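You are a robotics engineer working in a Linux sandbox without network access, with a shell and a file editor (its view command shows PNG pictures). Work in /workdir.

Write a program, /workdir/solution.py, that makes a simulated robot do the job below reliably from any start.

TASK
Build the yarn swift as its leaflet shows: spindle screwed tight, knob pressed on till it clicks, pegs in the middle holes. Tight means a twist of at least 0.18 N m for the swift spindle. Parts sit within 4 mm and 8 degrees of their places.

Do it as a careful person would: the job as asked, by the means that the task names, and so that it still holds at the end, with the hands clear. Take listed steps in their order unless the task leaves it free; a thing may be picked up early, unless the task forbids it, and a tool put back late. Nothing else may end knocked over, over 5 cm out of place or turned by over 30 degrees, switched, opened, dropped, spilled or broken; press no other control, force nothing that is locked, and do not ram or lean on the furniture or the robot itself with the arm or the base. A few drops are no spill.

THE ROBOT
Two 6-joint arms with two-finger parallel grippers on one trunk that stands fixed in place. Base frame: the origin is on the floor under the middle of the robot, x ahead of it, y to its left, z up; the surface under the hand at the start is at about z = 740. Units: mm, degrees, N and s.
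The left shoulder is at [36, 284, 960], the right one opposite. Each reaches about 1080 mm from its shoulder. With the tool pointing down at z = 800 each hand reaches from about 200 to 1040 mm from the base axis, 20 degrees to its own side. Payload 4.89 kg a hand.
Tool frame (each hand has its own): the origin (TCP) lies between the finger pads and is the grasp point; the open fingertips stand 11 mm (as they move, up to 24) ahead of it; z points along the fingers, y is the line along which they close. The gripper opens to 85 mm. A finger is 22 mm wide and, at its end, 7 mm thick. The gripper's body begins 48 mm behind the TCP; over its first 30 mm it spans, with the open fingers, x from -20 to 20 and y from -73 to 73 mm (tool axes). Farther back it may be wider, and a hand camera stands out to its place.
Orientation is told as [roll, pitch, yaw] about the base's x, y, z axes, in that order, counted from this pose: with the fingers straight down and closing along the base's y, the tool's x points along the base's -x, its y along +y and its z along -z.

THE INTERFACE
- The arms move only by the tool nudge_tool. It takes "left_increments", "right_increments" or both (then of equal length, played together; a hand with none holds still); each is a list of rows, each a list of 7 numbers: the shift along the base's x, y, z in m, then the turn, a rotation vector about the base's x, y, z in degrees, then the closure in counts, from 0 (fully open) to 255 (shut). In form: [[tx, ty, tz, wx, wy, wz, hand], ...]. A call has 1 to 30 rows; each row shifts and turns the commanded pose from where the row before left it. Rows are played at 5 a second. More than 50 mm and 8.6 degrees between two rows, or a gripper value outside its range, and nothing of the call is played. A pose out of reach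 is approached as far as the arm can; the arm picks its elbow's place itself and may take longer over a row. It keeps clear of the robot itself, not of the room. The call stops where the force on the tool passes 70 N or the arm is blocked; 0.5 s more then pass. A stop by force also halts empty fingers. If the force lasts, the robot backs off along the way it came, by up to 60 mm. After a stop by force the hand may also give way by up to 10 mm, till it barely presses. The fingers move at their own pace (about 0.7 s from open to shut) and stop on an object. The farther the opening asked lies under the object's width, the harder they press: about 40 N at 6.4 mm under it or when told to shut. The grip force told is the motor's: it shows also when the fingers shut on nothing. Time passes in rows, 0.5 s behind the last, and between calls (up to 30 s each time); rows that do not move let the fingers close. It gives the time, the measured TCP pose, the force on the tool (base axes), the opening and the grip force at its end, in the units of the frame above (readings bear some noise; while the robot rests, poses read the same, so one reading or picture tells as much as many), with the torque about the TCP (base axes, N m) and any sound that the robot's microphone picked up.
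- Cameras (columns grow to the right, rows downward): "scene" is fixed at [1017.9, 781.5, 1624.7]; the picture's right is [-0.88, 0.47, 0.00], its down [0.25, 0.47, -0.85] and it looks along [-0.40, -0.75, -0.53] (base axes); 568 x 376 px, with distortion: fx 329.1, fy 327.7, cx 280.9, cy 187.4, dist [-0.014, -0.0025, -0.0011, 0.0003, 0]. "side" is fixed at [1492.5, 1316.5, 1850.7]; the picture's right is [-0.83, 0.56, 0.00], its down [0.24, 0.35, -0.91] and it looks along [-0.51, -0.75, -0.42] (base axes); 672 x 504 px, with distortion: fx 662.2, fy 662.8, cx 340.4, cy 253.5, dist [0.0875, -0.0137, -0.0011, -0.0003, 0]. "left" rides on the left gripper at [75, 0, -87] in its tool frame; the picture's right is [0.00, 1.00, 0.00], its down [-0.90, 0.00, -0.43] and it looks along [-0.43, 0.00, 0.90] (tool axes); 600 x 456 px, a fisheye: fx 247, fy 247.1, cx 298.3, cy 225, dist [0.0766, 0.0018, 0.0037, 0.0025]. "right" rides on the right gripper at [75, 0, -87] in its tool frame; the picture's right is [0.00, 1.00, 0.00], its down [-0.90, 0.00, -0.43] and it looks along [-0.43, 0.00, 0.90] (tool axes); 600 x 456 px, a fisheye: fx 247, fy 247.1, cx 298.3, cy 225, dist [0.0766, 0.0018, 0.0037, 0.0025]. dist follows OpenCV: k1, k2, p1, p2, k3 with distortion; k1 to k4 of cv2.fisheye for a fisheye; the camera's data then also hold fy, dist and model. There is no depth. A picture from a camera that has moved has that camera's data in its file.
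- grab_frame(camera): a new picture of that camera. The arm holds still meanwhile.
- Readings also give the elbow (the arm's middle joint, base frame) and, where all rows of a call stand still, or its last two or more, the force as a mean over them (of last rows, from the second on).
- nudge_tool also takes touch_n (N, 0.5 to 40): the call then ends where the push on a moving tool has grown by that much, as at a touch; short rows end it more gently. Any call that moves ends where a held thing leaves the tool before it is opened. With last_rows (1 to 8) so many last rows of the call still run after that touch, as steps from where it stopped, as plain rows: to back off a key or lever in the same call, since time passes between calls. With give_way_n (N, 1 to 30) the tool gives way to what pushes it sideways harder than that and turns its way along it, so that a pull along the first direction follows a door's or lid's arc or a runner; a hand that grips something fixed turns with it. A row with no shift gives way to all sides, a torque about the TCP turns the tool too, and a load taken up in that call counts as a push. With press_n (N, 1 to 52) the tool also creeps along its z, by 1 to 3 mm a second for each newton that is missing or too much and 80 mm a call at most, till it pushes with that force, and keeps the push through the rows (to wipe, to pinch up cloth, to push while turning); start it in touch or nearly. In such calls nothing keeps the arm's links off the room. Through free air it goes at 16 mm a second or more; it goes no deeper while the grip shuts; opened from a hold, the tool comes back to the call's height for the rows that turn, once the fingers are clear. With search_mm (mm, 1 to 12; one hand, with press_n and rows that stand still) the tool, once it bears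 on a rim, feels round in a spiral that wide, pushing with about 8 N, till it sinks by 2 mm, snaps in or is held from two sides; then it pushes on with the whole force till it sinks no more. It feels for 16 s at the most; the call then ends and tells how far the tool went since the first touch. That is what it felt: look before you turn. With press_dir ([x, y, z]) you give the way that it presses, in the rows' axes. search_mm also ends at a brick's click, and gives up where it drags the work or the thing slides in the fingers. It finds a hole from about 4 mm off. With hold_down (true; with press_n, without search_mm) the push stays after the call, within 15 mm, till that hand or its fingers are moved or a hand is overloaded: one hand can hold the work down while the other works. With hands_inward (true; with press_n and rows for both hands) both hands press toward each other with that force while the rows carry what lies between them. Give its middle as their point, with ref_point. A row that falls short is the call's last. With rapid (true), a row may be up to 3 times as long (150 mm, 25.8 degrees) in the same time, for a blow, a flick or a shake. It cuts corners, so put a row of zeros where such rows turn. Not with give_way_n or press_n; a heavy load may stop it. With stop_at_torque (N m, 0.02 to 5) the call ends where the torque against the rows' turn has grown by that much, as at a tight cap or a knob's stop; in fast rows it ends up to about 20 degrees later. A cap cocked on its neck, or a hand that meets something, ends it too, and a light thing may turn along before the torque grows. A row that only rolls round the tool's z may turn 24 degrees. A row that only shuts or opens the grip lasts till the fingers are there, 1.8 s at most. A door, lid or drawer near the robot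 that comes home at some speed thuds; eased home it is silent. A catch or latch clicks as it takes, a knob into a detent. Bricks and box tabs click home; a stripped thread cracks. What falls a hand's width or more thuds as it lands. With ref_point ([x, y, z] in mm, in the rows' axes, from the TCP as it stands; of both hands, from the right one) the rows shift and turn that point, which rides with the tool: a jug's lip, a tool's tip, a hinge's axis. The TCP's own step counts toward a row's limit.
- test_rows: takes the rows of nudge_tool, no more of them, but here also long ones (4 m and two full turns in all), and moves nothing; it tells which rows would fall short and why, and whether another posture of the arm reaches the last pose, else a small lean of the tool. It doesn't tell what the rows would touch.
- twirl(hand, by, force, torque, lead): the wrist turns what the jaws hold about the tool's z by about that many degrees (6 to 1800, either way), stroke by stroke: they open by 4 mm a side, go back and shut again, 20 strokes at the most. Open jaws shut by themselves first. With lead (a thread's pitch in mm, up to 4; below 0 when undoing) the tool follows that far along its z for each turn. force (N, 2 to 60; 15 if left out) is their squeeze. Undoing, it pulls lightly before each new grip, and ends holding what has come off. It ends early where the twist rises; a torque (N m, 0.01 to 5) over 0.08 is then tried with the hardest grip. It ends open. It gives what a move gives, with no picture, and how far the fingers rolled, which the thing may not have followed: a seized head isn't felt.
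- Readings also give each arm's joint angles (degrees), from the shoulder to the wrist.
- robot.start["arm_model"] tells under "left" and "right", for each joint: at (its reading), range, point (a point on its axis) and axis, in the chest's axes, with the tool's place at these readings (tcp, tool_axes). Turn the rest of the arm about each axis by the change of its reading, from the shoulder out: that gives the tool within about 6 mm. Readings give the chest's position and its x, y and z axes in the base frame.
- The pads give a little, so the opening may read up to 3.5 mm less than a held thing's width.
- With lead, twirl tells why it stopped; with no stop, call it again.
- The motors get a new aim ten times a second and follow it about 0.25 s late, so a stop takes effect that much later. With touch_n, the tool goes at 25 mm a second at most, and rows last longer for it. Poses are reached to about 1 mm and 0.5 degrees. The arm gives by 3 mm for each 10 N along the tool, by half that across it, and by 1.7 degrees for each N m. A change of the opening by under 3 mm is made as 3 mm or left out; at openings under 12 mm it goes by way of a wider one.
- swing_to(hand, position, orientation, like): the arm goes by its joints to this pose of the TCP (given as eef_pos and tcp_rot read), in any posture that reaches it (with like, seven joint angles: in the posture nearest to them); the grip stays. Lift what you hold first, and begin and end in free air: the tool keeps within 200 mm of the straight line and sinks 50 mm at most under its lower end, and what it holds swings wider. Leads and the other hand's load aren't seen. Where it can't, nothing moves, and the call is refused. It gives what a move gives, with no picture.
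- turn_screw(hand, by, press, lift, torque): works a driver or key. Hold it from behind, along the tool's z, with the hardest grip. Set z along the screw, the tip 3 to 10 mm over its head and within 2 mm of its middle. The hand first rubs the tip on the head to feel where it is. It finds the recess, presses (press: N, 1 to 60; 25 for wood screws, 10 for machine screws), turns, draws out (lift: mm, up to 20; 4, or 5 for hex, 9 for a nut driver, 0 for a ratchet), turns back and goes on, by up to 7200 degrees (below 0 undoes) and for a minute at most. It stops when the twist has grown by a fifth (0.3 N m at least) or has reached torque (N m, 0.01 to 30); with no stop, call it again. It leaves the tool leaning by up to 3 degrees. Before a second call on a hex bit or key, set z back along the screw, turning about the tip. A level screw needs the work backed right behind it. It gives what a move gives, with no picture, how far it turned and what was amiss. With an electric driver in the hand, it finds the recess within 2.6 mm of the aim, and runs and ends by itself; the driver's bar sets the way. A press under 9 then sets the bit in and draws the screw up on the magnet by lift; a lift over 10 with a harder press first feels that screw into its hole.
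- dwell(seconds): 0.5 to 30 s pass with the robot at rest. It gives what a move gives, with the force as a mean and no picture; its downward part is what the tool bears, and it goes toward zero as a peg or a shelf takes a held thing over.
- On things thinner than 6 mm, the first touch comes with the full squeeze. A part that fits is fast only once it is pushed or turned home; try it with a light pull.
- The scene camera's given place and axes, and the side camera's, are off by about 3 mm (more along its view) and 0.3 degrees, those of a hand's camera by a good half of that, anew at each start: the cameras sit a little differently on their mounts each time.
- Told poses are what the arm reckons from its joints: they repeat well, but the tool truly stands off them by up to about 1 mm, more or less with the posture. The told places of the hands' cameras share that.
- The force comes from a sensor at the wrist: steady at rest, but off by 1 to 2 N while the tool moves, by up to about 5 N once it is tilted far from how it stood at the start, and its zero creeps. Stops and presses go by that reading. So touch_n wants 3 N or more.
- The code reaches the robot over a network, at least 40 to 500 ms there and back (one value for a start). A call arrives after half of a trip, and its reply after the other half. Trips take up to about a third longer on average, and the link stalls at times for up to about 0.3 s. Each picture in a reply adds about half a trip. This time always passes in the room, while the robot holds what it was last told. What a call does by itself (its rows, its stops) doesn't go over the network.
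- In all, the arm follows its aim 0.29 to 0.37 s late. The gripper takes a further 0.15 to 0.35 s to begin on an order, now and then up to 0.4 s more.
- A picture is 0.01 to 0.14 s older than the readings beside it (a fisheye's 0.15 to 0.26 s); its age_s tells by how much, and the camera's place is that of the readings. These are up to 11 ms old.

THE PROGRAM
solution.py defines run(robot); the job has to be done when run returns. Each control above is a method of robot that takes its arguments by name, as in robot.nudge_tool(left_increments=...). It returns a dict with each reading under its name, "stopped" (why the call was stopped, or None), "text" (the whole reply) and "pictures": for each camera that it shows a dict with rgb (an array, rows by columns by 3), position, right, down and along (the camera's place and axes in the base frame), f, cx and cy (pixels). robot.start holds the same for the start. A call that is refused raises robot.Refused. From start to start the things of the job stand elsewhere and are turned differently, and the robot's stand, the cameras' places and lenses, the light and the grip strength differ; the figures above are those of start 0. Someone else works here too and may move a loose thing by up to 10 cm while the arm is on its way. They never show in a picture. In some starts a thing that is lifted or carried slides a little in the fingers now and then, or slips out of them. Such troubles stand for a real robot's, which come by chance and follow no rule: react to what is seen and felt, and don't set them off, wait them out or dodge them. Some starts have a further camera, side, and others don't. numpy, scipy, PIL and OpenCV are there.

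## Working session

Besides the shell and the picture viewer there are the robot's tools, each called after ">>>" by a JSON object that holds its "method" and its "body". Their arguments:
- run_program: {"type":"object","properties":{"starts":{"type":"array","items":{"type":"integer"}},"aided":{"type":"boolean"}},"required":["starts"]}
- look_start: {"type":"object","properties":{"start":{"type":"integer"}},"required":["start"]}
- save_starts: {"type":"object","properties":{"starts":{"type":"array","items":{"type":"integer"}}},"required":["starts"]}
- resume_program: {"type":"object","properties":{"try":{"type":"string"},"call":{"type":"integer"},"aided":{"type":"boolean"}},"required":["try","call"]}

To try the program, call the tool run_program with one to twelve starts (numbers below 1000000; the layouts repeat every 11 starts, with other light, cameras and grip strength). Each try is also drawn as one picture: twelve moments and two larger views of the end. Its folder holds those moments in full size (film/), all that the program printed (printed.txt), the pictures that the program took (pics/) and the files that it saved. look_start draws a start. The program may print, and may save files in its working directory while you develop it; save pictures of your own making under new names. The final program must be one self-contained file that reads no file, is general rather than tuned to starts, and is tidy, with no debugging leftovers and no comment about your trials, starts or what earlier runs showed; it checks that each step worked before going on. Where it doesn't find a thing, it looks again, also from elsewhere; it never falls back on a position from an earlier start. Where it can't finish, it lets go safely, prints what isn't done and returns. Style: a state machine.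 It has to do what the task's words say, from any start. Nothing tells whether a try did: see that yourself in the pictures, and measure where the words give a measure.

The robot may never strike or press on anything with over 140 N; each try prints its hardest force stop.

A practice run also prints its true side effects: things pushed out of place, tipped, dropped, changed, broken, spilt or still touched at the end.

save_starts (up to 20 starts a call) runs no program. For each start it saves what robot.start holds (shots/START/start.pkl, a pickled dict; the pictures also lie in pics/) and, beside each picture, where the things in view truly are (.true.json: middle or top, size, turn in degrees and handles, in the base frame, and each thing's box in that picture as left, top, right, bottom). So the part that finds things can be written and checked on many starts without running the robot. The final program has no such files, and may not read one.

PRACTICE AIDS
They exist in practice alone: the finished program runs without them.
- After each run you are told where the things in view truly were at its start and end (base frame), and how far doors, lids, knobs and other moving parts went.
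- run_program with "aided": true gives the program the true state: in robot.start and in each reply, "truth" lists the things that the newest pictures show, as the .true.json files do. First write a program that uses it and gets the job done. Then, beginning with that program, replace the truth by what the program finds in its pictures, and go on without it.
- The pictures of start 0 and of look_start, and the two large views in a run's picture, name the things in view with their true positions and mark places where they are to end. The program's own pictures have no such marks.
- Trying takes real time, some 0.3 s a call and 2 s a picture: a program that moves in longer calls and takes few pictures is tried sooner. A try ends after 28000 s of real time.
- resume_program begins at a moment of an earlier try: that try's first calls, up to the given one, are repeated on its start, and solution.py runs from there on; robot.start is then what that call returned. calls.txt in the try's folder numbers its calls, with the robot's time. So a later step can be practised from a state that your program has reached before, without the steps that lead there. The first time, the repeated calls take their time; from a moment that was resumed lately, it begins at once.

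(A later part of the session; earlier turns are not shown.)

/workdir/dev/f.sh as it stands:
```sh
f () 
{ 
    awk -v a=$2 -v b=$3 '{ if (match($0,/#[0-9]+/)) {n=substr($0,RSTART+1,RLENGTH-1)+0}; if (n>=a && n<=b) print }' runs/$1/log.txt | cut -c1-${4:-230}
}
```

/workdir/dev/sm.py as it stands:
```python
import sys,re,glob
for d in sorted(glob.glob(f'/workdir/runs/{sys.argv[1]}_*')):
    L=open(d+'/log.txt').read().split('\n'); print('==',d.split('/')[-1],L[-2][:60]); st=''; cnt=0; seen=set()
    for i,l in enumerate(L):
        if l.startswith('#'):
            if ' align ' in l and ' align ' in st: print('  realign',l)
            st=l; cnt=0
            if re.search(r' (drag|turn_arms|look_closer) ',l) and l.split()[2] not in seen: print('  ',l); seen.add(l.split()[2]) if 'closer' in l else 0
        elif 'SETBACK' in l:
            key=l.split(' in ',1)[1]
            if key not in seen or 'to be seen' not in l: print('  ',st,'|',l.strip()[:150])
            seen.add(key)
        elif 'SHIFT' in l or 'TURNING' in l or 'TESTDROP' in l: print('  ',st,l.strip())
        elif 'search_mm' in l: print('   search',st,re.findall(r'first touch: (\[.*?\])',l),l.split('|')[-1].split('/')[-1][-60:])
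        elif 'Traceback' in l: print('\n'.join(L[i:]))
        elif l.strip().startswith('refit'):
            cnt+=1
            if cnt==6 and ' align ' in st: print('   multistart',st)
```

>>> {"method": "run_program", "body": {"starts": [120,121,122,123,124,125,126,127], "aided": true}}

```text
start 120: the program ran to its end; ended at 972 s after 570 calls; force stops 0; side effects: none; picture: runs/026_start120/film.png
truly, at the start (base frame, mm): lower swift foot middle [728.0, -62.0, 750.0], turned 26.0 degrees; upper swift foot middle [897.0, 12.0, 750.0], turned -91.0 degrees; bearing washer middle [771.0, 64.0, 744.0], turned -19.0 degrees; swift arm middle [949.0, 65.0, 748.0], turned -88.0 degrees; swift arm middle [1006.0, 73.0, 748.0], turned -89.0 degrees; swift peg middle [477.0, 170.0, 788.0], turned -175.0 degrees; yarn roller middle [366.0, -80.0, 762.0], turned 93.0 degrees; swift peg middle [481.0, 126.0, 788.0], turned -175.0 degrees; yarn roller middle [581.0, 49.0, 762.0], turned 45.0 degrees; swift peg middle [485.0, 81.0, 788.0], turned -175.0 degrees; yarn roller middle [367.0, 112.0, 762.0], turned -16.0 degrees; swift peg middle [489.0, 36.0, 788.0], turned -175.0 degrees; yarn roller middle [556.0, -104.0, 762.0], turned 31.0 degrees; swift spindle middle [437.0, -137.0, 755.0], turned -36.0 degrees; swift knob middle [638.0, 186.0, 750.0], turned -95.0 degrees; yarn swift leaflet middle [785.0, -268.0, 873.0], turned -173.0 degrees
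truly, at the end (base frame, mm): lower swift foot middle [710.0, 4.0, 750.0], turned 4.0 degrees; upper swift foot middle [710.0, 4.0, 750.0], turned -86.0 degrees; bearing washer middle [710.0, 4.0, 780.0], turned -19.0 degrees; swift arm middle [710.0, 4.0, 792.0], turned -131.0 degrees; swift arm middle [710.0, 4.0, 792.0], turned -40.0 degrees; swift peg middle [768.0, 72.0, 822.0], turned -174.0 degrees; yarn roller middle [651.0, -65.0, 826.0], turned 108.0 degrees; swift peg middle [641.0, 62.0, 822.0], turned 179.0 degrees; yarn roller middle [779.0, -54.0, 826.0], turned 22.0 degrees; swift peg middle [779.0, -54.0, 822.0], turned -168.0 degrees; yarn roller middle [768.0, 72.0, 826.0], turned -14.0 degrees; swift peg middle [651.0, -64.0, 822.0], turned -172.0 degrees; yarn roller middle [640.0, 62.0, 826.0], turned 52.0 degrees; swift spindle middle [710.0, 4.0, 777.0], turned 30.0 degrees; swift knob middle [710.0, 4.0, 812.0], turned -110.0 degrees; peg block middle [485.0, 76.0, 753.0], turned -175.0 degrees
The yarn swift is built.

start 121: the program ran to its end; ended at 1225 s after 637 calls; force stops 0; side effects: none; picture: runs/026_start121/film.png
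truly, at the start (base frame, mm): lower swift foot middle [703.0, -40.0, 750.0], turned 167.0 degrees; upper swift foot middle [779.0, -171.0, 750.0], turned 23.0 degrees; bearing washer middle [681.0, 42.0, 744.0], turned 103.0 degrees; swift arm middle [948.0, -42.0, 748.0], turned -89.0 degrees; swift arm middle [1050.0, -76.0, 748.0], turned -89.0 degrees; swift peg middle [524.0, -19.0, 788.0], turned -179.0 degrees; yarn roller middle [597.0, -143.0, 762.0], turned -145.0 degrees; swift peg middle [525.0, -64.0, 788.0], turned -179.0 degrees; yarn roller middle [608.0, -209.0, 762.0], turned -23.0 degrees; swift peg middle [525.0, -109.0, 788.0], turned -179.0 degrees; yarn roller middle [354.0, -18.0, 762.0], turned -67.0 degrees; swift peg middle [526.0, -154.0, 788.0], turned -179.0 degrees; yarn roller middle [413.0, -154.0, 762.0], turned -66.0 degrees; swift spindle middle [403.0, -243.0, 755.0], turned -25.0 degrees; swift knob middle [523.0, 67.0, 750.0], turned 121.0 degrees; yarn swift leaflet middle [668.0, -400.0, 873.0], turned -172.0 degrees
truly, at the end (base frame, mm): lower swift foot middle [701.0, -45.0, 750.0], turned 156.0 degrees; upper swift foot middle [701.0, -45.0, 750.0], turned 65.0 degrees; bearing washer middle [701.0, -45.0, 780.0], turned 109.0 degrees; swift arm middle [701.0, -44.0, 792.0], turned -70.0 degrees; swift arm middle [701.0, -45.0, 792.0], turned -159.0 degrees; swift peg middle [616.0, -76.0, 822.0], turned -155.0 degrees; yarn roller middle [670.0, 40.0, 826.0], turned -128.0 degrees; swift peg middle [670.0, 40.0, 822.0], turned 178.0 degrees; yarn roller middle [785.0, -13.0, 826.0], turned -5.0 degrees; swift peg middle [785.0, -13.0, 822.0], turned -161.0 degrees; yarn roller middle [616.0, -76.0, 826.0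], turned -49.0 degrees; swift peg middle [733.0, -128.0, 822.0], turned -160.0 degrees; yarn roller middle [733.0, -127.0, 826.0], turned -48.0 degrees; swift spindle middle [701.0, -45.0, 777.0], turned -9.0 degrees; swift knob middle [701.0, -45.0, 812.0], turned 121.0 degrees; peg block middle [525.0, -114.0, 753.0], turned -179.0 degrees
Setback: the roller is no longer where it was.
Setback: the peg is not seen in its place.
The yarn swift is built.

start 122: the program ran to its end; ended at 1686 s after 847 calls; force stops 0; side effects: none; picture: runs/026_start122/film.png
truly, at the start (base frame, mm): lower swift foot middle [665.0, 112.0, 750.0], turned 107.0 degrees; upper swift foot middle [830.0, 85.0, 750.0], turned 77.0 degrees; bearing washer middle [753.0, 154.0, 744.0], turned -76.0 degrees; swift arm middle [946.0, 32.0, 748.0], turned -91.0 degrees; swift arm middle [1028.0, 53.0, 748.0], turned -101.0 degrees; swift peg middle [517.0, 101.0, 788.0], turned -176.0 degrees; yarn roller middle [696.0, -80.0, 762.0], turned 60.0 degrees; swift peg middle [520.0, 57.0, 788.0], turned -176.0 degrees; yarn roller middle [621.0, -50.0, 762.0], turned 159.0 degrees; swift peg middle [522.0, 12.0, 788.0], turned -176.0 degrees; yarn roller middle [751.0, -55.0, 762.0], turned -92.0 degrees; swift peg middle [525.0, -33.0, 788.0], turned -176.0 degrees; yarn roller middle [452.0, 102.0, 762.0], turned -27.0 degrees; swift spindle middle [453.0, -127.0, 755.0], turned 167.0 degrees; swift knob middle [522.0, 164.0, 750.0], turned 140.0 degrees; yarn swift leaflet middle [822.0, -264.0, 873.0], turned 179.0 degrees
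truly, at the end (base frame, mm): lower swift foot middle [439.0, -231.0, 750.0], turned 126.0 degrees; upper swift foot middle [439.0, -231.0, 750.0], turned 37.0 degrees; bearing washer middle [439.0, -231.0, 780.0], turned -123.0 degrees; swift arm middle [439.0, -230.0, 792.0], turned -100.0 degrees; swift arm middle [439.0, -230.0, 792.0], turned -11.0 degrees; swift peg middle [527.0, -247.0, 822.0], turned 156.0 degrees; yarn roller middle [527.0, -247.0, 826.0], turned 38.0 degrees; swift peg middle [350.0, -214.0, 822.0], turned 128.0 degrees; yarn roller middle [423.0, -318.0, 826.0], turned 141.0 degrees; swift peg middle [423.0, -319.0, 822.0], turned 153.0 degrees; yarn roller middle [456.0, -141.0, 826.0], turned -113.0 degrees; swift peg middle [455.0, -141.0, 822.0], turned 170.0 degrees; yarn roller middle [350.0, -213.0, 826.0], turned -57.0 degrees; swift spindle middle [439.0, -231.0, 777.0], turned -40.0 degrees; swift knob middle [439.0, -231.0, 812.0], turned 8.0 degrees; peg block middle [523.0, 7.0, 753.0], turned -177.0 degrees
Setback: the hand did not get there: stopped in row 11 (left hand): the held thing left the tool; the commanded pose is now the measured one.
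Setback: the hand did not get there: stopped in row 15 (left hand): the held thing left the tool; the commanded pose is now the measured one.
Setback: the hand did not get there: stopped in row 6 (left hand): the held thing left the tool; the commanded pose is now the measured one.
Setback: the knob is not seen in the jaws.
Setback: the knob is not seen in the jaws.
Setback: the peg is not seen in its place.
Setback: the roller is no longer where it was.
The yarn swift is built.

start 123: the program ran to its end; ended at 944 s after 577 calls; force stops 0; side effects: none; picture: runs/026_start123/film.png
truly, at the start (base frame, mm): lower swift foot middle [750.0, -40.0, 750.0], turned -103.0 degrees; upper swift foot middle [831.0, 44.0, 750.0], turned -92.0 degrees; bearing washer middle [520.0, 135.0, 744.0], turned 96.0 degrees; swift arm middle [896.0, -116.0, 748.0], turned -92.0 degrees; swift arm middle [963.0, -21.0, 748.0], turned -90.0 degrees; swift peg middle [471.0, 56.0, 788.0], turned 178.0 degrees; yarn roller middle [409.0, 115.0, 762.0], turned -21.0 degrees; swift peg middle [469.0, 11.0, 788.0], turned 178.0 degrees; yarn roller middle [651.0, -66.0, 762.0], turned 64.0 degrees; swift peg middle [467.0, -34.0, 788.0], turned 178.0 degrees; yarn roller middle [539.0, -95.0, 762.0], turned -14.0 degrees; swift peg middle [465.0, -79.0, 788.0], turned 178.0 degrees; yarn roller middle [600.0, 28.0, 762.0], turned 98.0 degrees; swift spindle middle [362.0, -209.0, 755.0], turned 171.0 degrees; swift knob middle [589.0, 143.0, 750.0], turned 101.0 degrees; yarn swift leaflet middle [632.0, -343.0, 873.0], turned -171.0 degrees
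truly, at the end (base frame, mm): lower swift foot middle [737.0, 48.0, 750.0], turned -106.0 degrees; upper swift foot middle [736.0, 48.0, 750.0], turned -16.0 degrees; bearing washer middle [737.0, 49.0, 780.0], turned 96.0 degrees; swift arm middle [736.0, 48.0, 792.0], turned -62.0 degrees; swift arm middle [736.0, 48.0, 792.0], turned -151.0 degrees; swift peg middle [693.0, 128.0, 822.0], turned -147.0 degrees; yarn roller middle [814.0, 92.0, 826.0], turned -7.0 degrees; swift peg middle [815.0, 91.0, 822.0], turned -164.0 degrees; yarn roller middle [693.0, 127.0, 826.0], turned 85.0 degrees; swift peg middle [779.0, -31.0, 822.0], turned -167.0 degrees; yarn roller middle [657.0, 5.0, 826.0], turned 7.0 degrees; swift peg middle [657.0, 5.0, 822.0], turned -166.0 degrees; yarn roller middle [779.0, -30.0, 826.0], turned 98.0 degrees; swift spindle middle [737.0, 48.0, 777.0], turned 90.0 degrees; swift knob middle [737.0, 48.0, 812.0], turned 101.0 degrees; peg block middle [467.0, -39.0, 753.0], turned 178.0 degrees
Setback: the roller is no longer where it was.
The yarn swift is built.

start 124: the program ran to its end; ended at 999 s after 588 calls; force stops 0; side effects: none; picture: runs/026_start124/film.png
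truly, at the start (base frame, mm): lower swift foot middle [681.0, 140.0, 750.0], turned -14.0 degrees; upper swift foot middle [839.0, 59.0, 750.0], turned -89.0 degrees; bearing washer middle [510.0, -36.0, 744.0], turned 154.0 degrees; swift arm middle [902.0, 48.0, 748.0], turned -93.0 degrees; swift arm middle [992.0, 31.0, 748.0], turned -86.0 degrees; swift peg middle [438.0, 114.0, 788.0], turned 180.0 degrees; yarn roller middle [594.0, 20.0, 762.0], turned 166.0 degrees; swift peg middle [438.0, 69.0, 788.0], turned 180.0 degrees; yarn roller middle [467.0, 169.0, 762.0], turned -63.0 degrees; swift peg middle [438.0, 24.0, 788.0], turned 180.0 degrees; yarn roller middle [303.0, -200.0, 762.0], turned 58.0 degrees; swift peg middle [437.0, -21.0, 788.0], turned 180.0 degrees; yarn roller middle [356.0, 191.0, 762.0], turned 106.0 degrees; swift spindle middle [591.0, -57.0, 755.0], turned 46.0 degrees; swift knob middle [522.0, 145.0, 750.0], turned 177.0 degrees; yarn swift leaflet middle [613.0, -237.0, 873.0], turned 174.0 degrees
truly, at the end (base frame, mm): lower swift foot middle [735.0, 35.0, 750.0], turned -104.0 degrees; upper swift foot middle [735.0, 35.0, 750.0], turned -14.0 degrees; bearing washer middle [735.0, 35.0, 780.0], turned 169.0 degrees; swift arm middle [735.0, 35.0, 792.0], turned -59.0 degrees; swift arm middle [735.0, 35.0, 792.0], turned -149.0 degrees; swift peg middle [657.0, -12.0, 822.0], turned -174.0 degrees; yarn roller middle [780.0, -42.0, 826.0], turned 171.0 degrees; swift peg middle [811.0, 82.0, 822.0], turned -176.0 degrees; yarn roller middle [688.0, 113.0, 826.0], turned -62.0 degrees; swift peg middle [688.0, 113.0, 822.0], turned -175.0 degrees; yarn roller middle [810.0, 82.0, 826.0], turned 98.0 degrees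; swift peg middle [780.0, -42.0, 822.0], turned -166.0 degrees; yarn roller middle [657.0, -12.0, 826.0], turned 91.0 degrees; swift spindle middle [735.0, 35.0, 777.0], turned -82.0 degrees; swift knob middle [735.0, 35.0, 812.0], turned 177.0 degrees; peg block middle [438.0, 19.0, 753.0], turned 180.0 degrees
Setback: the spindle is not seen where it lay.
Setback: the peg is not seen in its place.
The yarn swift is built.

start 125: the program ran to its end; ended at 952 s after 511 calls; force stops 0; side effects: none; picture: runs/026_start125/film.png
truly, at the start (base frame, mm): lower swift foot middle [671.0, 17.0, 750.0], turned 113.0 degrees; upper swift foot middle [819.0, 139.0, 750.0], turned -78.0 degrees; bearing washer middle [319.0, 193.0, 744.0], turned -125.0 degrees; swift arm middle [902.0, 51.0, 748.0], turned -87.0 degrees; swift arm middle [978.0, 2.0, 748.0], turned -85.0 degrees; swift peg middle [397.0, 199.0, 788.0], turned -159.0 degrees; yarn roller middle [531.0, 144.0, 762.0], turned -158.0 degrees; swift peg middle [413.0, 157.0, 788.0], turned -159.0 degrees; yarn roller middle [333.0, -107.0, 762.0], turned -53.0 degrees; swift peg middle [430.0, 115.0, 788.0], turned -159.0 degrees; yarn roller middle [301.0, 9.0, 762.0], turned -86.0 degrees; swift peg middle [446.0, 73.0, 788.0], turned -159.0 degrees; yarn roller middle [305.0, 68.0, 762.0], turned -178.0 degrees; swift spindle middle [409.0, -97.0, 755.0], turned -8.0 degrees; swift knob middle [680.0, 239.0, 750.0], turned -30.0 degrees; yarn swift leaflet middle [662.0, -250.0, 873.0], turned 178.0 degrees
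truly, at the end (base frame, mm): lower swift foot middle [672.0, 13.0, 750.0], turned 110.0 degrees; upper swift foot middle [672.0, 13.0, 750.0], turned -159.0 degrees; bearing washer middle [672.0, 12.0, 780.0], turned -126.0 degrees; swift arm middle [672.0, 13.0, 792.0], turned -115.0 degrees; swift arm middle [672.0, 13.0, 792.0], turned -25.0 degrees; swift peg middle [590.0, 51.0, 822.0], turned -170.0 degrees; yarn roller middle [634.0, -68.0, 826.0], turned -172.0 degrees; swift peg middle [709.0, 94.0, 822.0], turned -160.0 degrees; yarn roller middle [754.0, -25.0, 826.0], turned -24.0 degrees; swift peg middle [754.0, -25.0, 822.0], turned -178.0 degrees; yarn roller middle [590.0, 51.0, 826.0], turned -70.0 degrees; swift peg middle [634.0, -68.0, 822.0], turned -155.0 degrees; yarn roller middle [709.0, 94.0, 826.0], turned -172.0 degrees; swift spindle middle [672.0, 13.0, 777.0], turned -55.0 degrees; swift knob middle [672.0, 13.0, 812.0], turned -44.0 degrees; peg block middle [431.0, 110.0, 753.0], turned -159.0 degrees
The yarn swift is built.

start 126: the program ran to its end; ended at 1066 s after 545 calls; force stops 0; side effects: none; picture: runs/026_start126/film.png
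truly, at the start (base frame, mm): lower swift foot middle [656.0, -21.0, 750.0], turned 135.0 degrees; upper swift foot middle [805.0, 60.0, 750.0], turned 90.0 degrees; bearing washer middle [668.0, 119.0, 744.0], turned 142.0 degrees; swift arm middle [870.0, 26.0, 748.0], turned -95.0 degrees; swift arm middle [976.0, 72.0, 748.0], turned -82.0 degrees; swift peg middle [449.0, 102.0, 788.0], turned -160.0 degrees; yarn roller middle [352.0, 59.0, 762.0], turned -107.0 degrees; swift peg middle [464.0, 59.0, 788.0], turned -160.0 degrees; yarn roller middle [361.0, -11.0, 762.0], turned -160.0 degrees; swift peg middle [479.0, 17.0, 788.0], turned -160.0 degrees; yarn roller middle [365.0, -136.0, 762.0], turned -23.0 degrees; swift peg middle [494.0, -25.0, 788.0], turned -160.0 degrees; yarn roller middle [436.0, 180.0, 762.0], turned 40.0 degrees; swift spindle middle [472.0, -157.0, 755.0], turned 153.0 degrees; swift knob middle [609.0, 174.0, 750.0], turned -99.0 degrees; yarn swift leaflet middle [786.0, -287.0, 873.0], turned -170.0 degrees
truly, at the end (base frame, mm): lower swift foot middle [655.0, -26.0, 750.0], turned 152.0 degrees; upper swift foot middle [655.0, -26.0, 750.0], turned 62.0 degrees; bearing washer middle [656.0, -26.0, 780.0], turned 126.0 degrees; swift arm middle [655.0, -25.0, 792.0], turned -73.0 degrees; swift arm middle [655.0, -26.0, 792.0], turned -163.0 degrees; swift peg middle [628.0, 61.0, 822.0], turned -161.0 degrees; yarn roller middle [569.0, -53.0, 826.0], turned -106.0 degrees; swift peg middle [741.0, 1.0, 822.0], turned -158.0 degrees; yarn roller middle [740.0, 1.0, 826.0], turned -145.0 degrees; swift peg middle [682.0, -111.0, 822.0], turned -160.0 degrees; yarn roller middle [681.0, -111.0, 826.0], turned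 -8.0 degrees; swift peg middle [569.0, -53.0, 822.0], turned -162.0 degrees; yarn roller middle [628.0, 61.0, 826.0], turned 40.0 degrees; swift spindle middle [655.0, -26.0, 777.0], turned 89.0 degrees; swift knob middle [655.0, -26.0, 812.0], turned -114.0 degrees; peg block middle [480.0, 12.0, 753.0], turned -160.0 degrees
Setback: the upper foot is no longer where it was.
The yarn swift is built.

start 127: the program ran to its end; ended at 994 s after 598 calls; force stops 0; side effects: none; picture: runs/026_start127/film.png
truly, at the start (base frame, mm): lower swift foot middle [654.0, -147.0, 750.0], turned -76.0 degrees; upper swift foot middle [813.0, -141.0, 750.0], turned 79.0 degrees; bearing washer middle [599.0, 22.0, 744.0], turned 99.0 degrees; swift arm middle [921.0, -29.0, 748.0], turned -81.0 degrees; swift arm middle [1056.0, -51.0, 748.0], turned -92.0 degrees; swift peg middle [500.0, 27.0, 788.0], turned -180.0 degrees; yarn roller middle [575.0, -159.0, 762.0], turned -69.0 degrees; swift peg middle [500.0, -18.0, 788.0], turned 180.0 degrees; yarn roller middle [652.0, 85.0, 762.0], turned 165.0 degrees; swift peg middle [500.0, -63.0, 788.0], turned -180.0 degrees; yarn roller middle [436.0, 82.0, 762.0], turned 10.0 degrees; swift peg middle [500.0, -108.0, 788.0], turned -180.0 degrees; yarn roller middle [736.0, 42.0, 762.0], turned 166.0 degrees; swift spindle middle [402.0, -208.0, 755.0], turned -164.0 degrees; swift knob middle [389.0, -25.0, 750.0], turned -177.0 degrees; yarn swift leaflet middle [632.0, -399.0, 873.0], turned -175.0 degrees
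truly, at the end (base frame, mm): lower swift foot middle [651.0, -95.0, 750.0], turned -116.0 degrees; upper swift foot middle [651.0, -95.0, 750.0], turned -26.0 degrees; bearing washer middle [651.0, -95.0, 780.0], turned 98.0 degrees; swift arm middle [651.0, -95.0, 792.0], turned -71.0 degrees; swift arm middle [651.0, -95.0, 792.0], turned -161.0 degrees; swift peg middle [736.0, -65.0, 822.0], turned -179.0 degrees; yarn roller middle [622.0, -10.0, 826.0], turned -53.0 degrees; swift peg middle [622.0, -10.0, 822.0], turned 180.0 degrees; yarn roller middle [565.0, -124.0, 826.0], turned 157.0 degrees; swift peg middle [680.0, -180.0, 822.0], turned -162.0 degrees; yarn roller middle [735.0, -65.0, 826.0], turned 10.0 degrees; swift peg middle [566.0, -124.0, 822.0], turned 173.0 degrees; yarn roller middle [681.0, -180.0, 826.0], turned 158.0 degrees; swift spindle middle [651.0, -95.0, 777.0], turned 82.0 degrees; swift knob middle [651.0, -95.0, 812.0], turned -162.0 degrees; peg block middle [500.0, -68.0, 753.0], turned 180.0 degrees
The yarn swift is built.
```

```bash
cd /workdir && python3 dev/sm.py 026 | cut -c1-220
```

```text
== 026_start120 END 971.9 570
   #165 t=329.3 plan roller SHIFT [580.2  49.  762.6] -> [560.  144.  762.5] width 30 spare 16 lean 0 roll -7
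   #247 t=453.8 drag upper arm
   multistart #416 t=725.9 align peg
== 026_start121 END 1224.8 637
   multistart #47 t=106.5 align lower foot
   #94 t=180.9 pick spindle | SETBACK #98 in pick: the roller is no longer where it was
   multistart #135 t=271.8 align spindle
   search #246 t=501.9 lower lower arm ['[-1.1, -2.6, -3.6]'] the left tool went since the first touch: [-1.1, -2.6, -3.6]
   #260 t=541.5 drag upper arm
   #291 t=609.9 plan upper arm SHIFT [1022.5  -45.6  748.4] -> [860. -48. 748.] width 28 spare 16 lean 42 roll 118
   search #333 t=677.7 lower upper arm ['[-0.4, 0.6, -10.0]'] ain, or is held from two sides; the commanded pose is now th
   #400 t=791.5 release peg | SETBACK #404 in release: the peg is not seen in its place
   #602 t=1154.3 inspect roller TURNING 4.3 width 29.6 at [ 726.3 -129.6  855.5]
   #612 t=1172.3 turn_arms roller
== 026_start122 END 1686.3 847
   multistart #76 t=169.8 align upper foot
  realign #79 t=173.3 align upper foot
   #91 t=191.3 plan spindle SHIFT [ 451.3 -137.9  754.8] -> [ 440.  -108.   754.4] width 29 spare 16 lean 0 roll -58
   multistart #134 t=268.1 align spindle
   search #220 t=473.8 lower washer ['[-0.3, 0.3, -24.1]'] ain, or is held from two sides; the commanded pose is now th
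   #247 t=522.9 carry lower arm | SETBACK #248 in carry: the hand did not get there: stopped in row 11 (left hand): the held thing left the tool; the commanded pose is now the measured
   #281 t=594.7 carry lower arm | SETBACK #282 in carry: the hand did not get there: stopped in row 15 (left hand): the held thing left the tool; the commanded pose is now the measured
   multistart #318 t=682.3 align lower arm
   search #320 t=683.5 lower lower arm ['[-0.9, 1.9, -19.1]'] ain, or is held from two sides; the commanded pose is now th
   #333 t=711.3 drag upper arm
   #363 t=777.2 plan upper arm SHIFT [1031.1   75.5  748.7] -> [836.  48. 748.] width 28 spare 16 lean 42 roll 118
   #400 t=838.4 carry upper arm | SETBACK #401 in carry: the hand did not get there: stopped in row 6 (left hand): the held thing left the tool; the commanded pose is now the measured 
   multistart #437 t=925.8 align upper arm
   multistart #463 t=977.5 align knob
   #463 t=977.5 align knob | SETBACK #465 in align: the knob is not seen in the jaws
   multistart #467 t=989.3 align knob
   #467 t=989.3 align knob | SETBACK #469 in align: the knob is not seen in the jaws
   #494 t=1041.9 plan knob SHIFT [518.6 155.9 752.6] -> [524. 168. 753.] width 20 spare 16 lean 0 roll 104
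   multistart #508 t=1065.0 align knob
   multistart #535 t=1120.3 align knob
   search #537 t=1121.5 lower knob ['[-0.3, 3.1, -8.8]'] ain, or is held from two sides; the commanded pose is now th
   #610 t=1252.9 release peg | SETBACK #614 in release: the peg is not seen in its place
   multistart #652 t=1329.2 align peg
   #705 t=1415.0 pick roller | SETBACK #709 in pick: the roller is no longer where it was
== 026_start123 END 943.9 577
   #34 t=82.3 plan roller SHIFT [600.8  27.7 762.5] -> [560.   36.  762.5] width 30 spare 16 lean 0 roll -6
   #34 t=82.3 pick roller | SETBACK #38 in pick: the roller is no longer where it was
   #251 t=463.6 plan upper arm SHIFT [964.4 -22.2 748.4] -> [908.   0. 748.] width 28 spare 16 lean 42 roll 91
   multistart #358 t=614.9 align peg
   multistart #386 t=657.1 align peg
   multistart #415 t=698.8 align peg
== 026_start124 END 998.6 588
   multistart #76 t=141.3 align upper foot
   #86 t=154.1 examine spindle | SETBACK #90 in examine: the spindle is not seen where it lay
   multistart #124 t=222.0 align spindle
   #255 t=471.3 plan upper arm SHIFT [991.1  30.4 748.5] -> [896.  60. 748.] width 28 spare 16 lean 42 roll 92
   multistart #294 t=528.1 align upper arm
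   #362 t=631.7 release peg | SETBACK #366 in release: the peg is not seen in its place
== 026_start125 END 951.4 511
   multistart #46 t=108.8 align upper foot
   #59 t=127.3 plan spindle SHIFT [410.4 -88.6 753.6] -> [416.  -60.  754.4] width 29 spare 16 lean 25 roll -60
   search #102 t=196.8 lower spindle ['[-0.3, 1.1, -9.5]'] ain, or is held from two sides; the commanded pose is now th
   multistart #211 t=436.4 align lower arm
   search #213 t=437.5 lower lower arm ['[-1.6, 1.5, -18.1]'] ain, or is held from two sides; the commanded pose is now th
   search #243 t=495.0 lower upper arm ['[-1.9, 4.3, -18.6]'] ain, or is held from two sides; the commanded pose is now th
   multistart #381 t=727.0 align peg
== 026_start126 END 1065.7 545
   #59 t=129.6 pick upper foot | SETBACK #63 in pick: the upper foot is no longer where it was
   search #125 t=262.7 lower spindle ['[-1.4, -1.6, -9.6]'] ain, or is held from two sides; the commanded pose is now th
   multistart #240 t=516.9 align lower arm
  realign #243 t=520.5 align lower arm
   multistart #243 t=520.5 align lower arm
   multistart #268 t=569.8 align upper arm
  realign #271 t=573.8 align upper arm
== 026_start127 END 993.3 598
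   #34 t=77.4 plan roller SHIFT [ 574.7 -159.   762.5] -> [ 548.  -240.   762.5] width 30 spare 16 lean 0 roll -7
   search #127 t=218.8 lower spindle ['[-1.9, -0.7, -9.6]'] ain, or is held from two sides; the commanded pose is now th
   #251 t=451.8 drag upper arm
   #282 t=511.2 plan upper arm SHIFT [1031.9  -21.6  748.4] -> [812. -48. 748.] width 28 spare 16 lean 42 roll 116
   multistart #294 t=534.0 align upper arm
   multistart #325 t=571.8 align upper arm
   search #353 t=616.2 lower knob ['[-1.1, 0.2, -0.1]']  the left tool went since the first touch: [-1.1, 0.2, -0.1]
   multistart #441 t=751.6 align peg
   multistart #523 t=874.3 align roller
```

View /workdir/runs/026_start122/film.png

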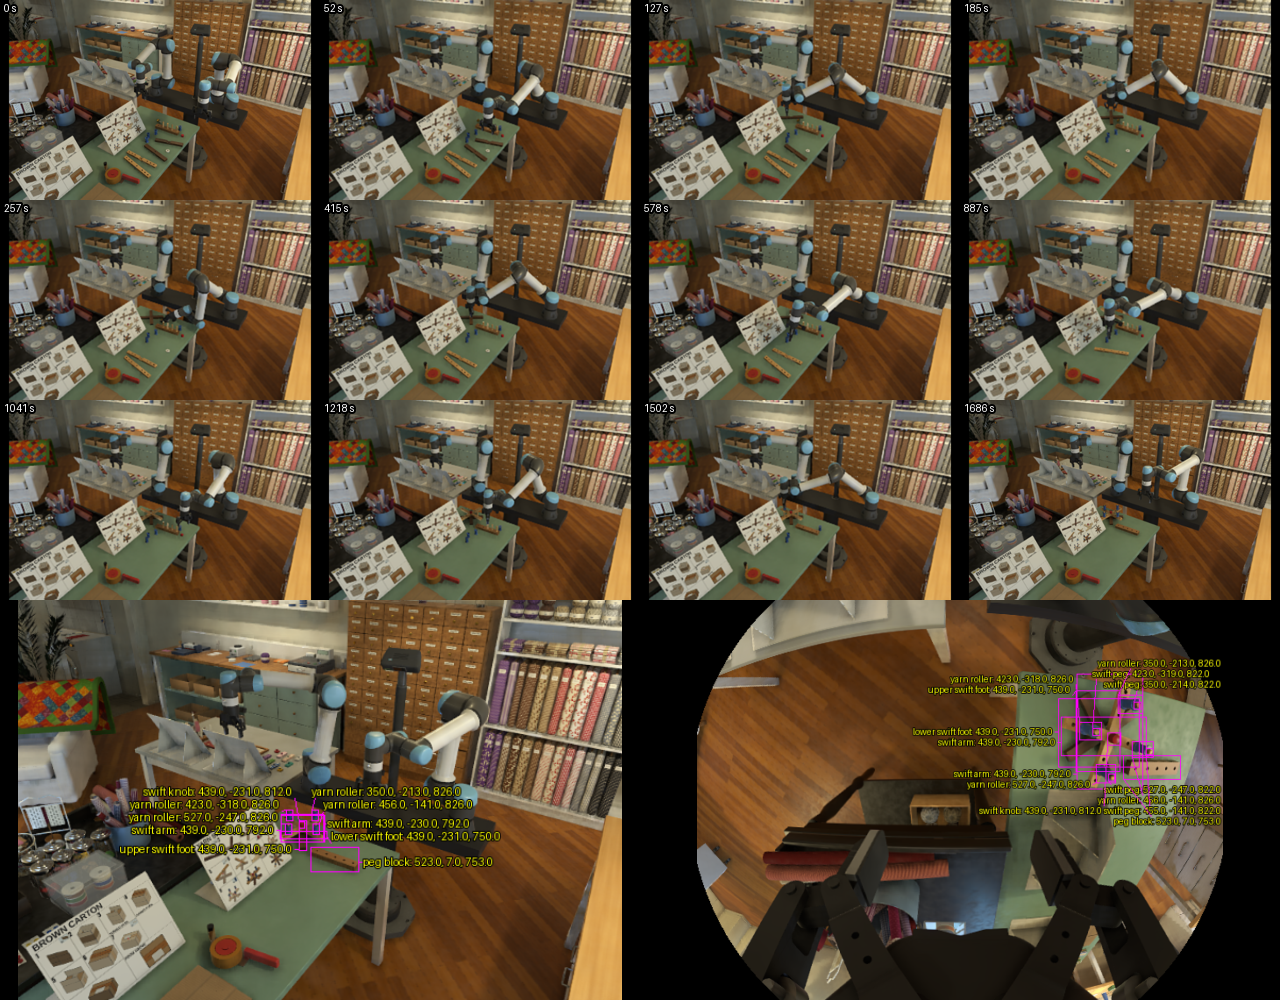

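```bash
cd /workdir && . dev/f.sh; echo 121; f 026_start121 392 425 250 | grep -v "detect"; echo 122; f 026_start122 604 636 250 | grep -v detect; echo 124;  f 026_start124 356 388 250 | grep -v detect
```

```text
121
#394 t=778.3 carry peg
#395 t=784.6 align peg
      refit peg [674.6  41.5 827.3] d [ 0.1 -0.3  0. ] w [ 0.  0. -0.] shown 1.0 col 0.76 bare 0.00 edges 0.62 votes 22  err [ 0.7 -0.6 -0.2] ttilt 0
      swift lower foot [700.9 -45.2 750.1] yaw 155.2 d [-0.1 -0.9 -0.1] w [-0.  0. -0.] edges 0.75  err [-0.1 -0.2  0.1] yaw -0.8 ttilt 0
      swift lower arm [700.8 -44.4 792.1] yaw 107.6 d [-0.4 -0.9  0. ] w [ 0.7 -0.1 -0.1] edges 0.64  err [-0.2  0.6  0.1] yaw -0.4 ttilt 0
      refit lower arm [700.8 -44.4 792.1] d [-0.  0.  0.] w [ 0. -0. -0.] shown 0.2 col 0.84 bare 0.00 edges 0.64 votes 69  err [-0.2  0.6  0.1] yaw -0.4 ttilt 0
#397 t=785.8 lower peg
      #400 791.5 {'touch_n': 5} p [672.2  41.8 859.2] F [0.2, 0.0, 1.2] M [-0.05, 0.03, 0.0] gap 11.5 | 
      high [-0.7 -0.3  0.4]
#400 t=791.5 release peg
      swift lower foot [700.8 -45.1 750.1] yaw 155.2 d [-0.1  0.  -0.1] w [ 0. -0. -0.] edges 0.84  err [-0.2 -0.1  0.1] yaw -0.8 ttilt 0
      swift lower arm [701.  -43.7 792. ] yaw 108.3 d [ 0.2  0.7 -0. ] w [0.  0.1 0.7] edges 0.67  err [-0.   0.3  0. ] yaw 0.3 ttilt 0
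      refit peg [672.7  41.8 800. ] d [0. 0. 0.] w [0. 0. 0.] shown 0.7 col 0.88 bare 0.00 edges 0.19 votes 25 BAD err [0.8 0.6 0.5] ttilt 0
   SETBACK #404 in release: the peg is not seen in its place
#404 t=796.2 recover peg
#404 t=796.2 survey peg
      swift lower foot [700.9 -45.  750.2] yaw 155.6 d [0.1 0.2 0.2] w [-0.   0.   0.4] edges 0.81  err [-0.1  0.   0.2] yaw -0.4 ttilt 0
      swift lower arm [700.9 -44.5 793. ] yaw 108.3 d [-0.1 -0.8  1. ] w [-0.6 -0.5 -0. ] edges 0.82  err [-0.1 -0.5  1. ] yaw 0.3 ttilt 0
      refit peg [ 729.1 -129.9  800. ] d [0. 0. 0.] w [0. 0. 0.] shown 2.2 col 0.43 bare 0.40 edges 0.13 votes -121 BAD err [  57.2 -170.9    0.5] ttilt 0
      refit peg [ 729.1 -129.9  800. ] d [0. 0. 0.] w [0. 0. 0.] shown 2.2 col 0.43 bare 0.40 edges 0.14 votes -117 BAD err [  57.1 -170.8    0.5] ttilt 0
      refit peg [672.5  40.8 800. ] d [-0.1 -0.2 -0. ] w [-0.5  0.2 -0. ] shown 2.2 col 0.75 bare 0.00 edges 0.79 votes 157  err [ 0.8 -0.   0.5] ttilt 0
#423 t=823.7 choose peg
#423 t=823.7 examine peg
      refit peg [524.9 -18.5 766. ] d [ 0.9  0.6 -0.6] w [-0.  0. -0.] shown 0.7 col 0.77 bare 0.00 edges 0.73 votes 46  err [0.9 0.3 0.5] ttilt 0
      refit peg [524.8 -18.5 766. ] d [-0. -0.  0.] w [-0.  0. -0.] shown 0.7 col 0.77 bare 0.00 edges 0.73 votes 46  err [0.8 0.3 0.5] ttilt 0
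122
#605 t=1244.6 lower peg
      #610 1252.9 {'touch_n': 5} p [ 423.9 -318.7  858.6] F [-1.2, 0.0, 1.1] M [-0.05, -0.18, 0.01] gap 12.1 | 
      high [-0.6 -0.   0.5]
#610 t=1252.9 release peg
      swift lower foot [ 440.  -230.9  750.1] yaw 126.5 d [ 0.1  0.4 -0. ] w [-0.  -0.  -0.1] edges 0.94  err [1.  0.1 0.1] yaw 0.5 ttilt 0
      swift lower arm [ 440.1 -230.6  792.6] yaw 80.4 d [ 0.2  1.1 -0.1] w [ 0.5 -0.1 -0. ] edges 0.97  err [ 1.1 -0.6  0.6] yaw 0.4 ttilt 0
      refit peg [ 425.  -319.3  800. ] d [0. 0. 0.] w [0. 0. 0.] shown 0.7 col 0.84 bare 0.00 edges 0.36 votes 6 BAD err [ 1.  -0.5  0.5] ttilt 0
   SETBACK #614 in release: the peg is not seen in its place
#614 t=1257.8 recover peg
#614 t=1257.8 survey peg
      swift lower foot [ 439.5 -232.5  750.6] yaw 126.5 d [-0.5 -1.6  0.5] w [-0.  -0.   0.1] edges 0.77  err [ 0.5 -1.5  0.6] yaw 0.5 ttilt 0
      swift lower arm [ 439.7 -231.4  793.8] yaw 80.4 d [-0.5 -0.8  1.2] w [-0.2 -0.1  0.1] edges 0.79  err [ 0.7 -1.4  1.8] yaw 0.4 ttilt 0
      refit peg [ 424.6 -320.2  799.9] d [-0.1 -0.  -0.1] w [ 0.4 -0.2 -0. ] shown 1.5 col 0.73 bare 0.00 edges 0.55 votes 46  err [ 0.6 -1.4  0.4] ttilt 0
#633 t=1286.5 choose peg
#633 t=1286.5 examine peg
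      refit peg [520.   56.3 766. ] d [ 0.7  0.8 -1.2] w [-0.  0. -0.] shown 0.7 col 0.81 bare 0.00 edges 0.69 votes 43  err [ 0.  -0.9  0.5] ttilt 0
      refit peg [520.   56.3 766. ] d [ 0.  0. -0.] w [-0.  0. -0.] shown 0.7 col 0.81 bare 0.00 edges 0.68 votes 43  err [ 0.  -0.9  0.5] ttilt 0
#636 t=1298.4 plan peg
      FIT [520.   56.3 766. ] -> [ 350.9 -216.6  800. ] width 12 spare 16 lean 0 roll -35
#636 t=1298.4 pick peg
      refit peg [520.6  56.5 766. ] d [ 0.6  0.2 -0. ] w [-0.  0.  0.] shown 0.7 col 0.78 bare 0.00 edges 0.76 votes 67  err [ 0.6 -0.7  0.5] ttilt 0
      refit peg [520.6  56.5 766. ] d [ 0. -0. -0.] w [-0.  0.  0.] shown 0.7 col 0.78 bare 0.00 edges 0.80 votes 69  err [ 0.6 -0.7  0.5] ttilt 0
124
#356 t=618.7 carry peg
#357 t=625.7 align peg
      refit peg [687.1 112.2 826.7] d [ 0.1 -0.2  0. ] w [0.1 0.1 0. ] shown 1.0 col 0.80 bare 0.00 edges 0.63 votes 24  err [ 0.1 -0.9  0.2] ttilt 0
      swift lower foot [734.   35.  750.2] yaw 76.0 d [ 0.2 -0.1  0.1] w [ 0.   0.  -0.2] edges 0.30  err [-1.   0.   0.2] yaw -0.0 ttilt 0
      swift lower arm [734.2  35.  792.3] yaw 121.1 d [ 0.8 -0.8  0.2] w [-0.2 -0.5 -0. ] edges 0.72  err [-0.8 -0.   0.3] yaw 0.1 ttilt 0
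      refit lower arm [734.2  35.  792.4] d [-0. -0.  0.] w [-0. -0. -0.] shown 0.4 col 0.87 bare 0.02 edges 0.72 votes 74  err [-0.8 -0.   0.4] yaw 0.1 ttilt 0
#359 t=626.7 lower peg
      #362 631.7 {'touch_n': 5} p [688.2 112.6 857.9] F [0.2, -0.1, 0.5] M [0.04, 0.04, 0.03] gap 11.5 | 
      high [ 0.7 -0.4 -0. ]
#362 t=631.7 release peg
      swift lower foot [734.   34.8 750.1] yaw 76.0 d [-0.  -0.2 -0.1] w [-0. -0. -0.] edges 0.25  err [-1.  -0.2  0.1] yaw -0.0 ttilt 0
      swift lower arm [734.2  35.2 792.4] yaw 121.1 d [-0.   0.2 -0. ] w [-0.1 -0.3 -0. ] edges 0.74  err [-0.8  0.2  0.4] yaw 0.1 ttilt 0
      refit peg [687.7 112.3 800. ] d [0. 0. 0.] w [0. 0. 0.] shown 0.7 col 0.89 bare 0.00 edges 0.21 votes 13 BAD err [-0.2 -0.9  0.5] ttilt 0
   SETBACK #366 in release: the peg is not seen in its place
#366 t=636.1 recover peg
#366 t=636.1 survey peg
      swift lower foot [733.5  34.6 750.5] yaw 76.0 d [-0.4 -0.2  0.4] w [-0.  -0.   0.1] edges 0.79  err [-1.5 -0.4  0.5] yaw 0.0 ttilt 0
      swift lower arm [733.5  34.6 793.4] yaw 121.2 d [-0.7 -0.5  1. ] w [0.6 0.3 0.1] edges 0.86  err [-1.5 -0.4  1.4] yaw 0.2 ttilt 0
      refit peg [780.  -42.4 800. ] d [0. 0. 0.] w [0. 0. 0.] shown 2.9 col 0.53 bare 0.16 edges 0.24 votes -136 BAD err [  92.1 -155.5    0.5] ttilt 0
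      refit peg [780.  -42.4 800. ] d [0. 0. 0.] w [0. 0. 0.] shown 2.9 col 0.53 bare 0.17 edges 0.24 votes -137 BAD err [  92.2 -155.3    0.5] ttilt 0
      refit peg [686.9 110.9 800. ] d [ 0.  -0.8 -0. ] w [-1.8 -0.2  0. ] shown 4.3 col 0.70 bare 0.00 edges 0.73 votes 266  err [-1.1 -1.5  0.5] ttilt 0
#385 t=659.8 choose peg
#385 t=659.8 examine peg
      refit peg [436.9  68.9 766. ] d [ 0.7  0.9 -1. ] w [0. 0. 0.] shown 0.7 col 0.59 bare 0.00 edges 0.55 votes 51  err [-1.1 -0.2  0.5] ttilt 0
      refit peg [436.9  68.9 766. ] d [ 0.  0. -0.] w [0. 0. 0.] shown 0.7 col 0.59 bare 0.00 edges 0.54 votes 51  err [-1.1 -0.2  0.5] ttilt 0
#388 t=671.9 plan peg
      FIT [436.9  68.9 766. ] -> [810.8  80.8 800. ] width 12 spare 16 lean 0 roll 88
#388 t=671.9 pick peg
      refit peg [437.   69.6 766.1] d [0.1 0.6 0.1] w [0. 0. 0.] shown 0.7 col 0.60 bare 0.00 edges 0.63 votes 53  err [-1.   0.4  0.6] ttilt 0
      refit peg [437.   69.6 766.1] d [ 0.  0. -0.] w [0. 0. 0.] shown 0.7 col 0.60 bare 0.00 edges 0.63 votes 53  err [-1.   0.4  0.6] ttilt 0
```

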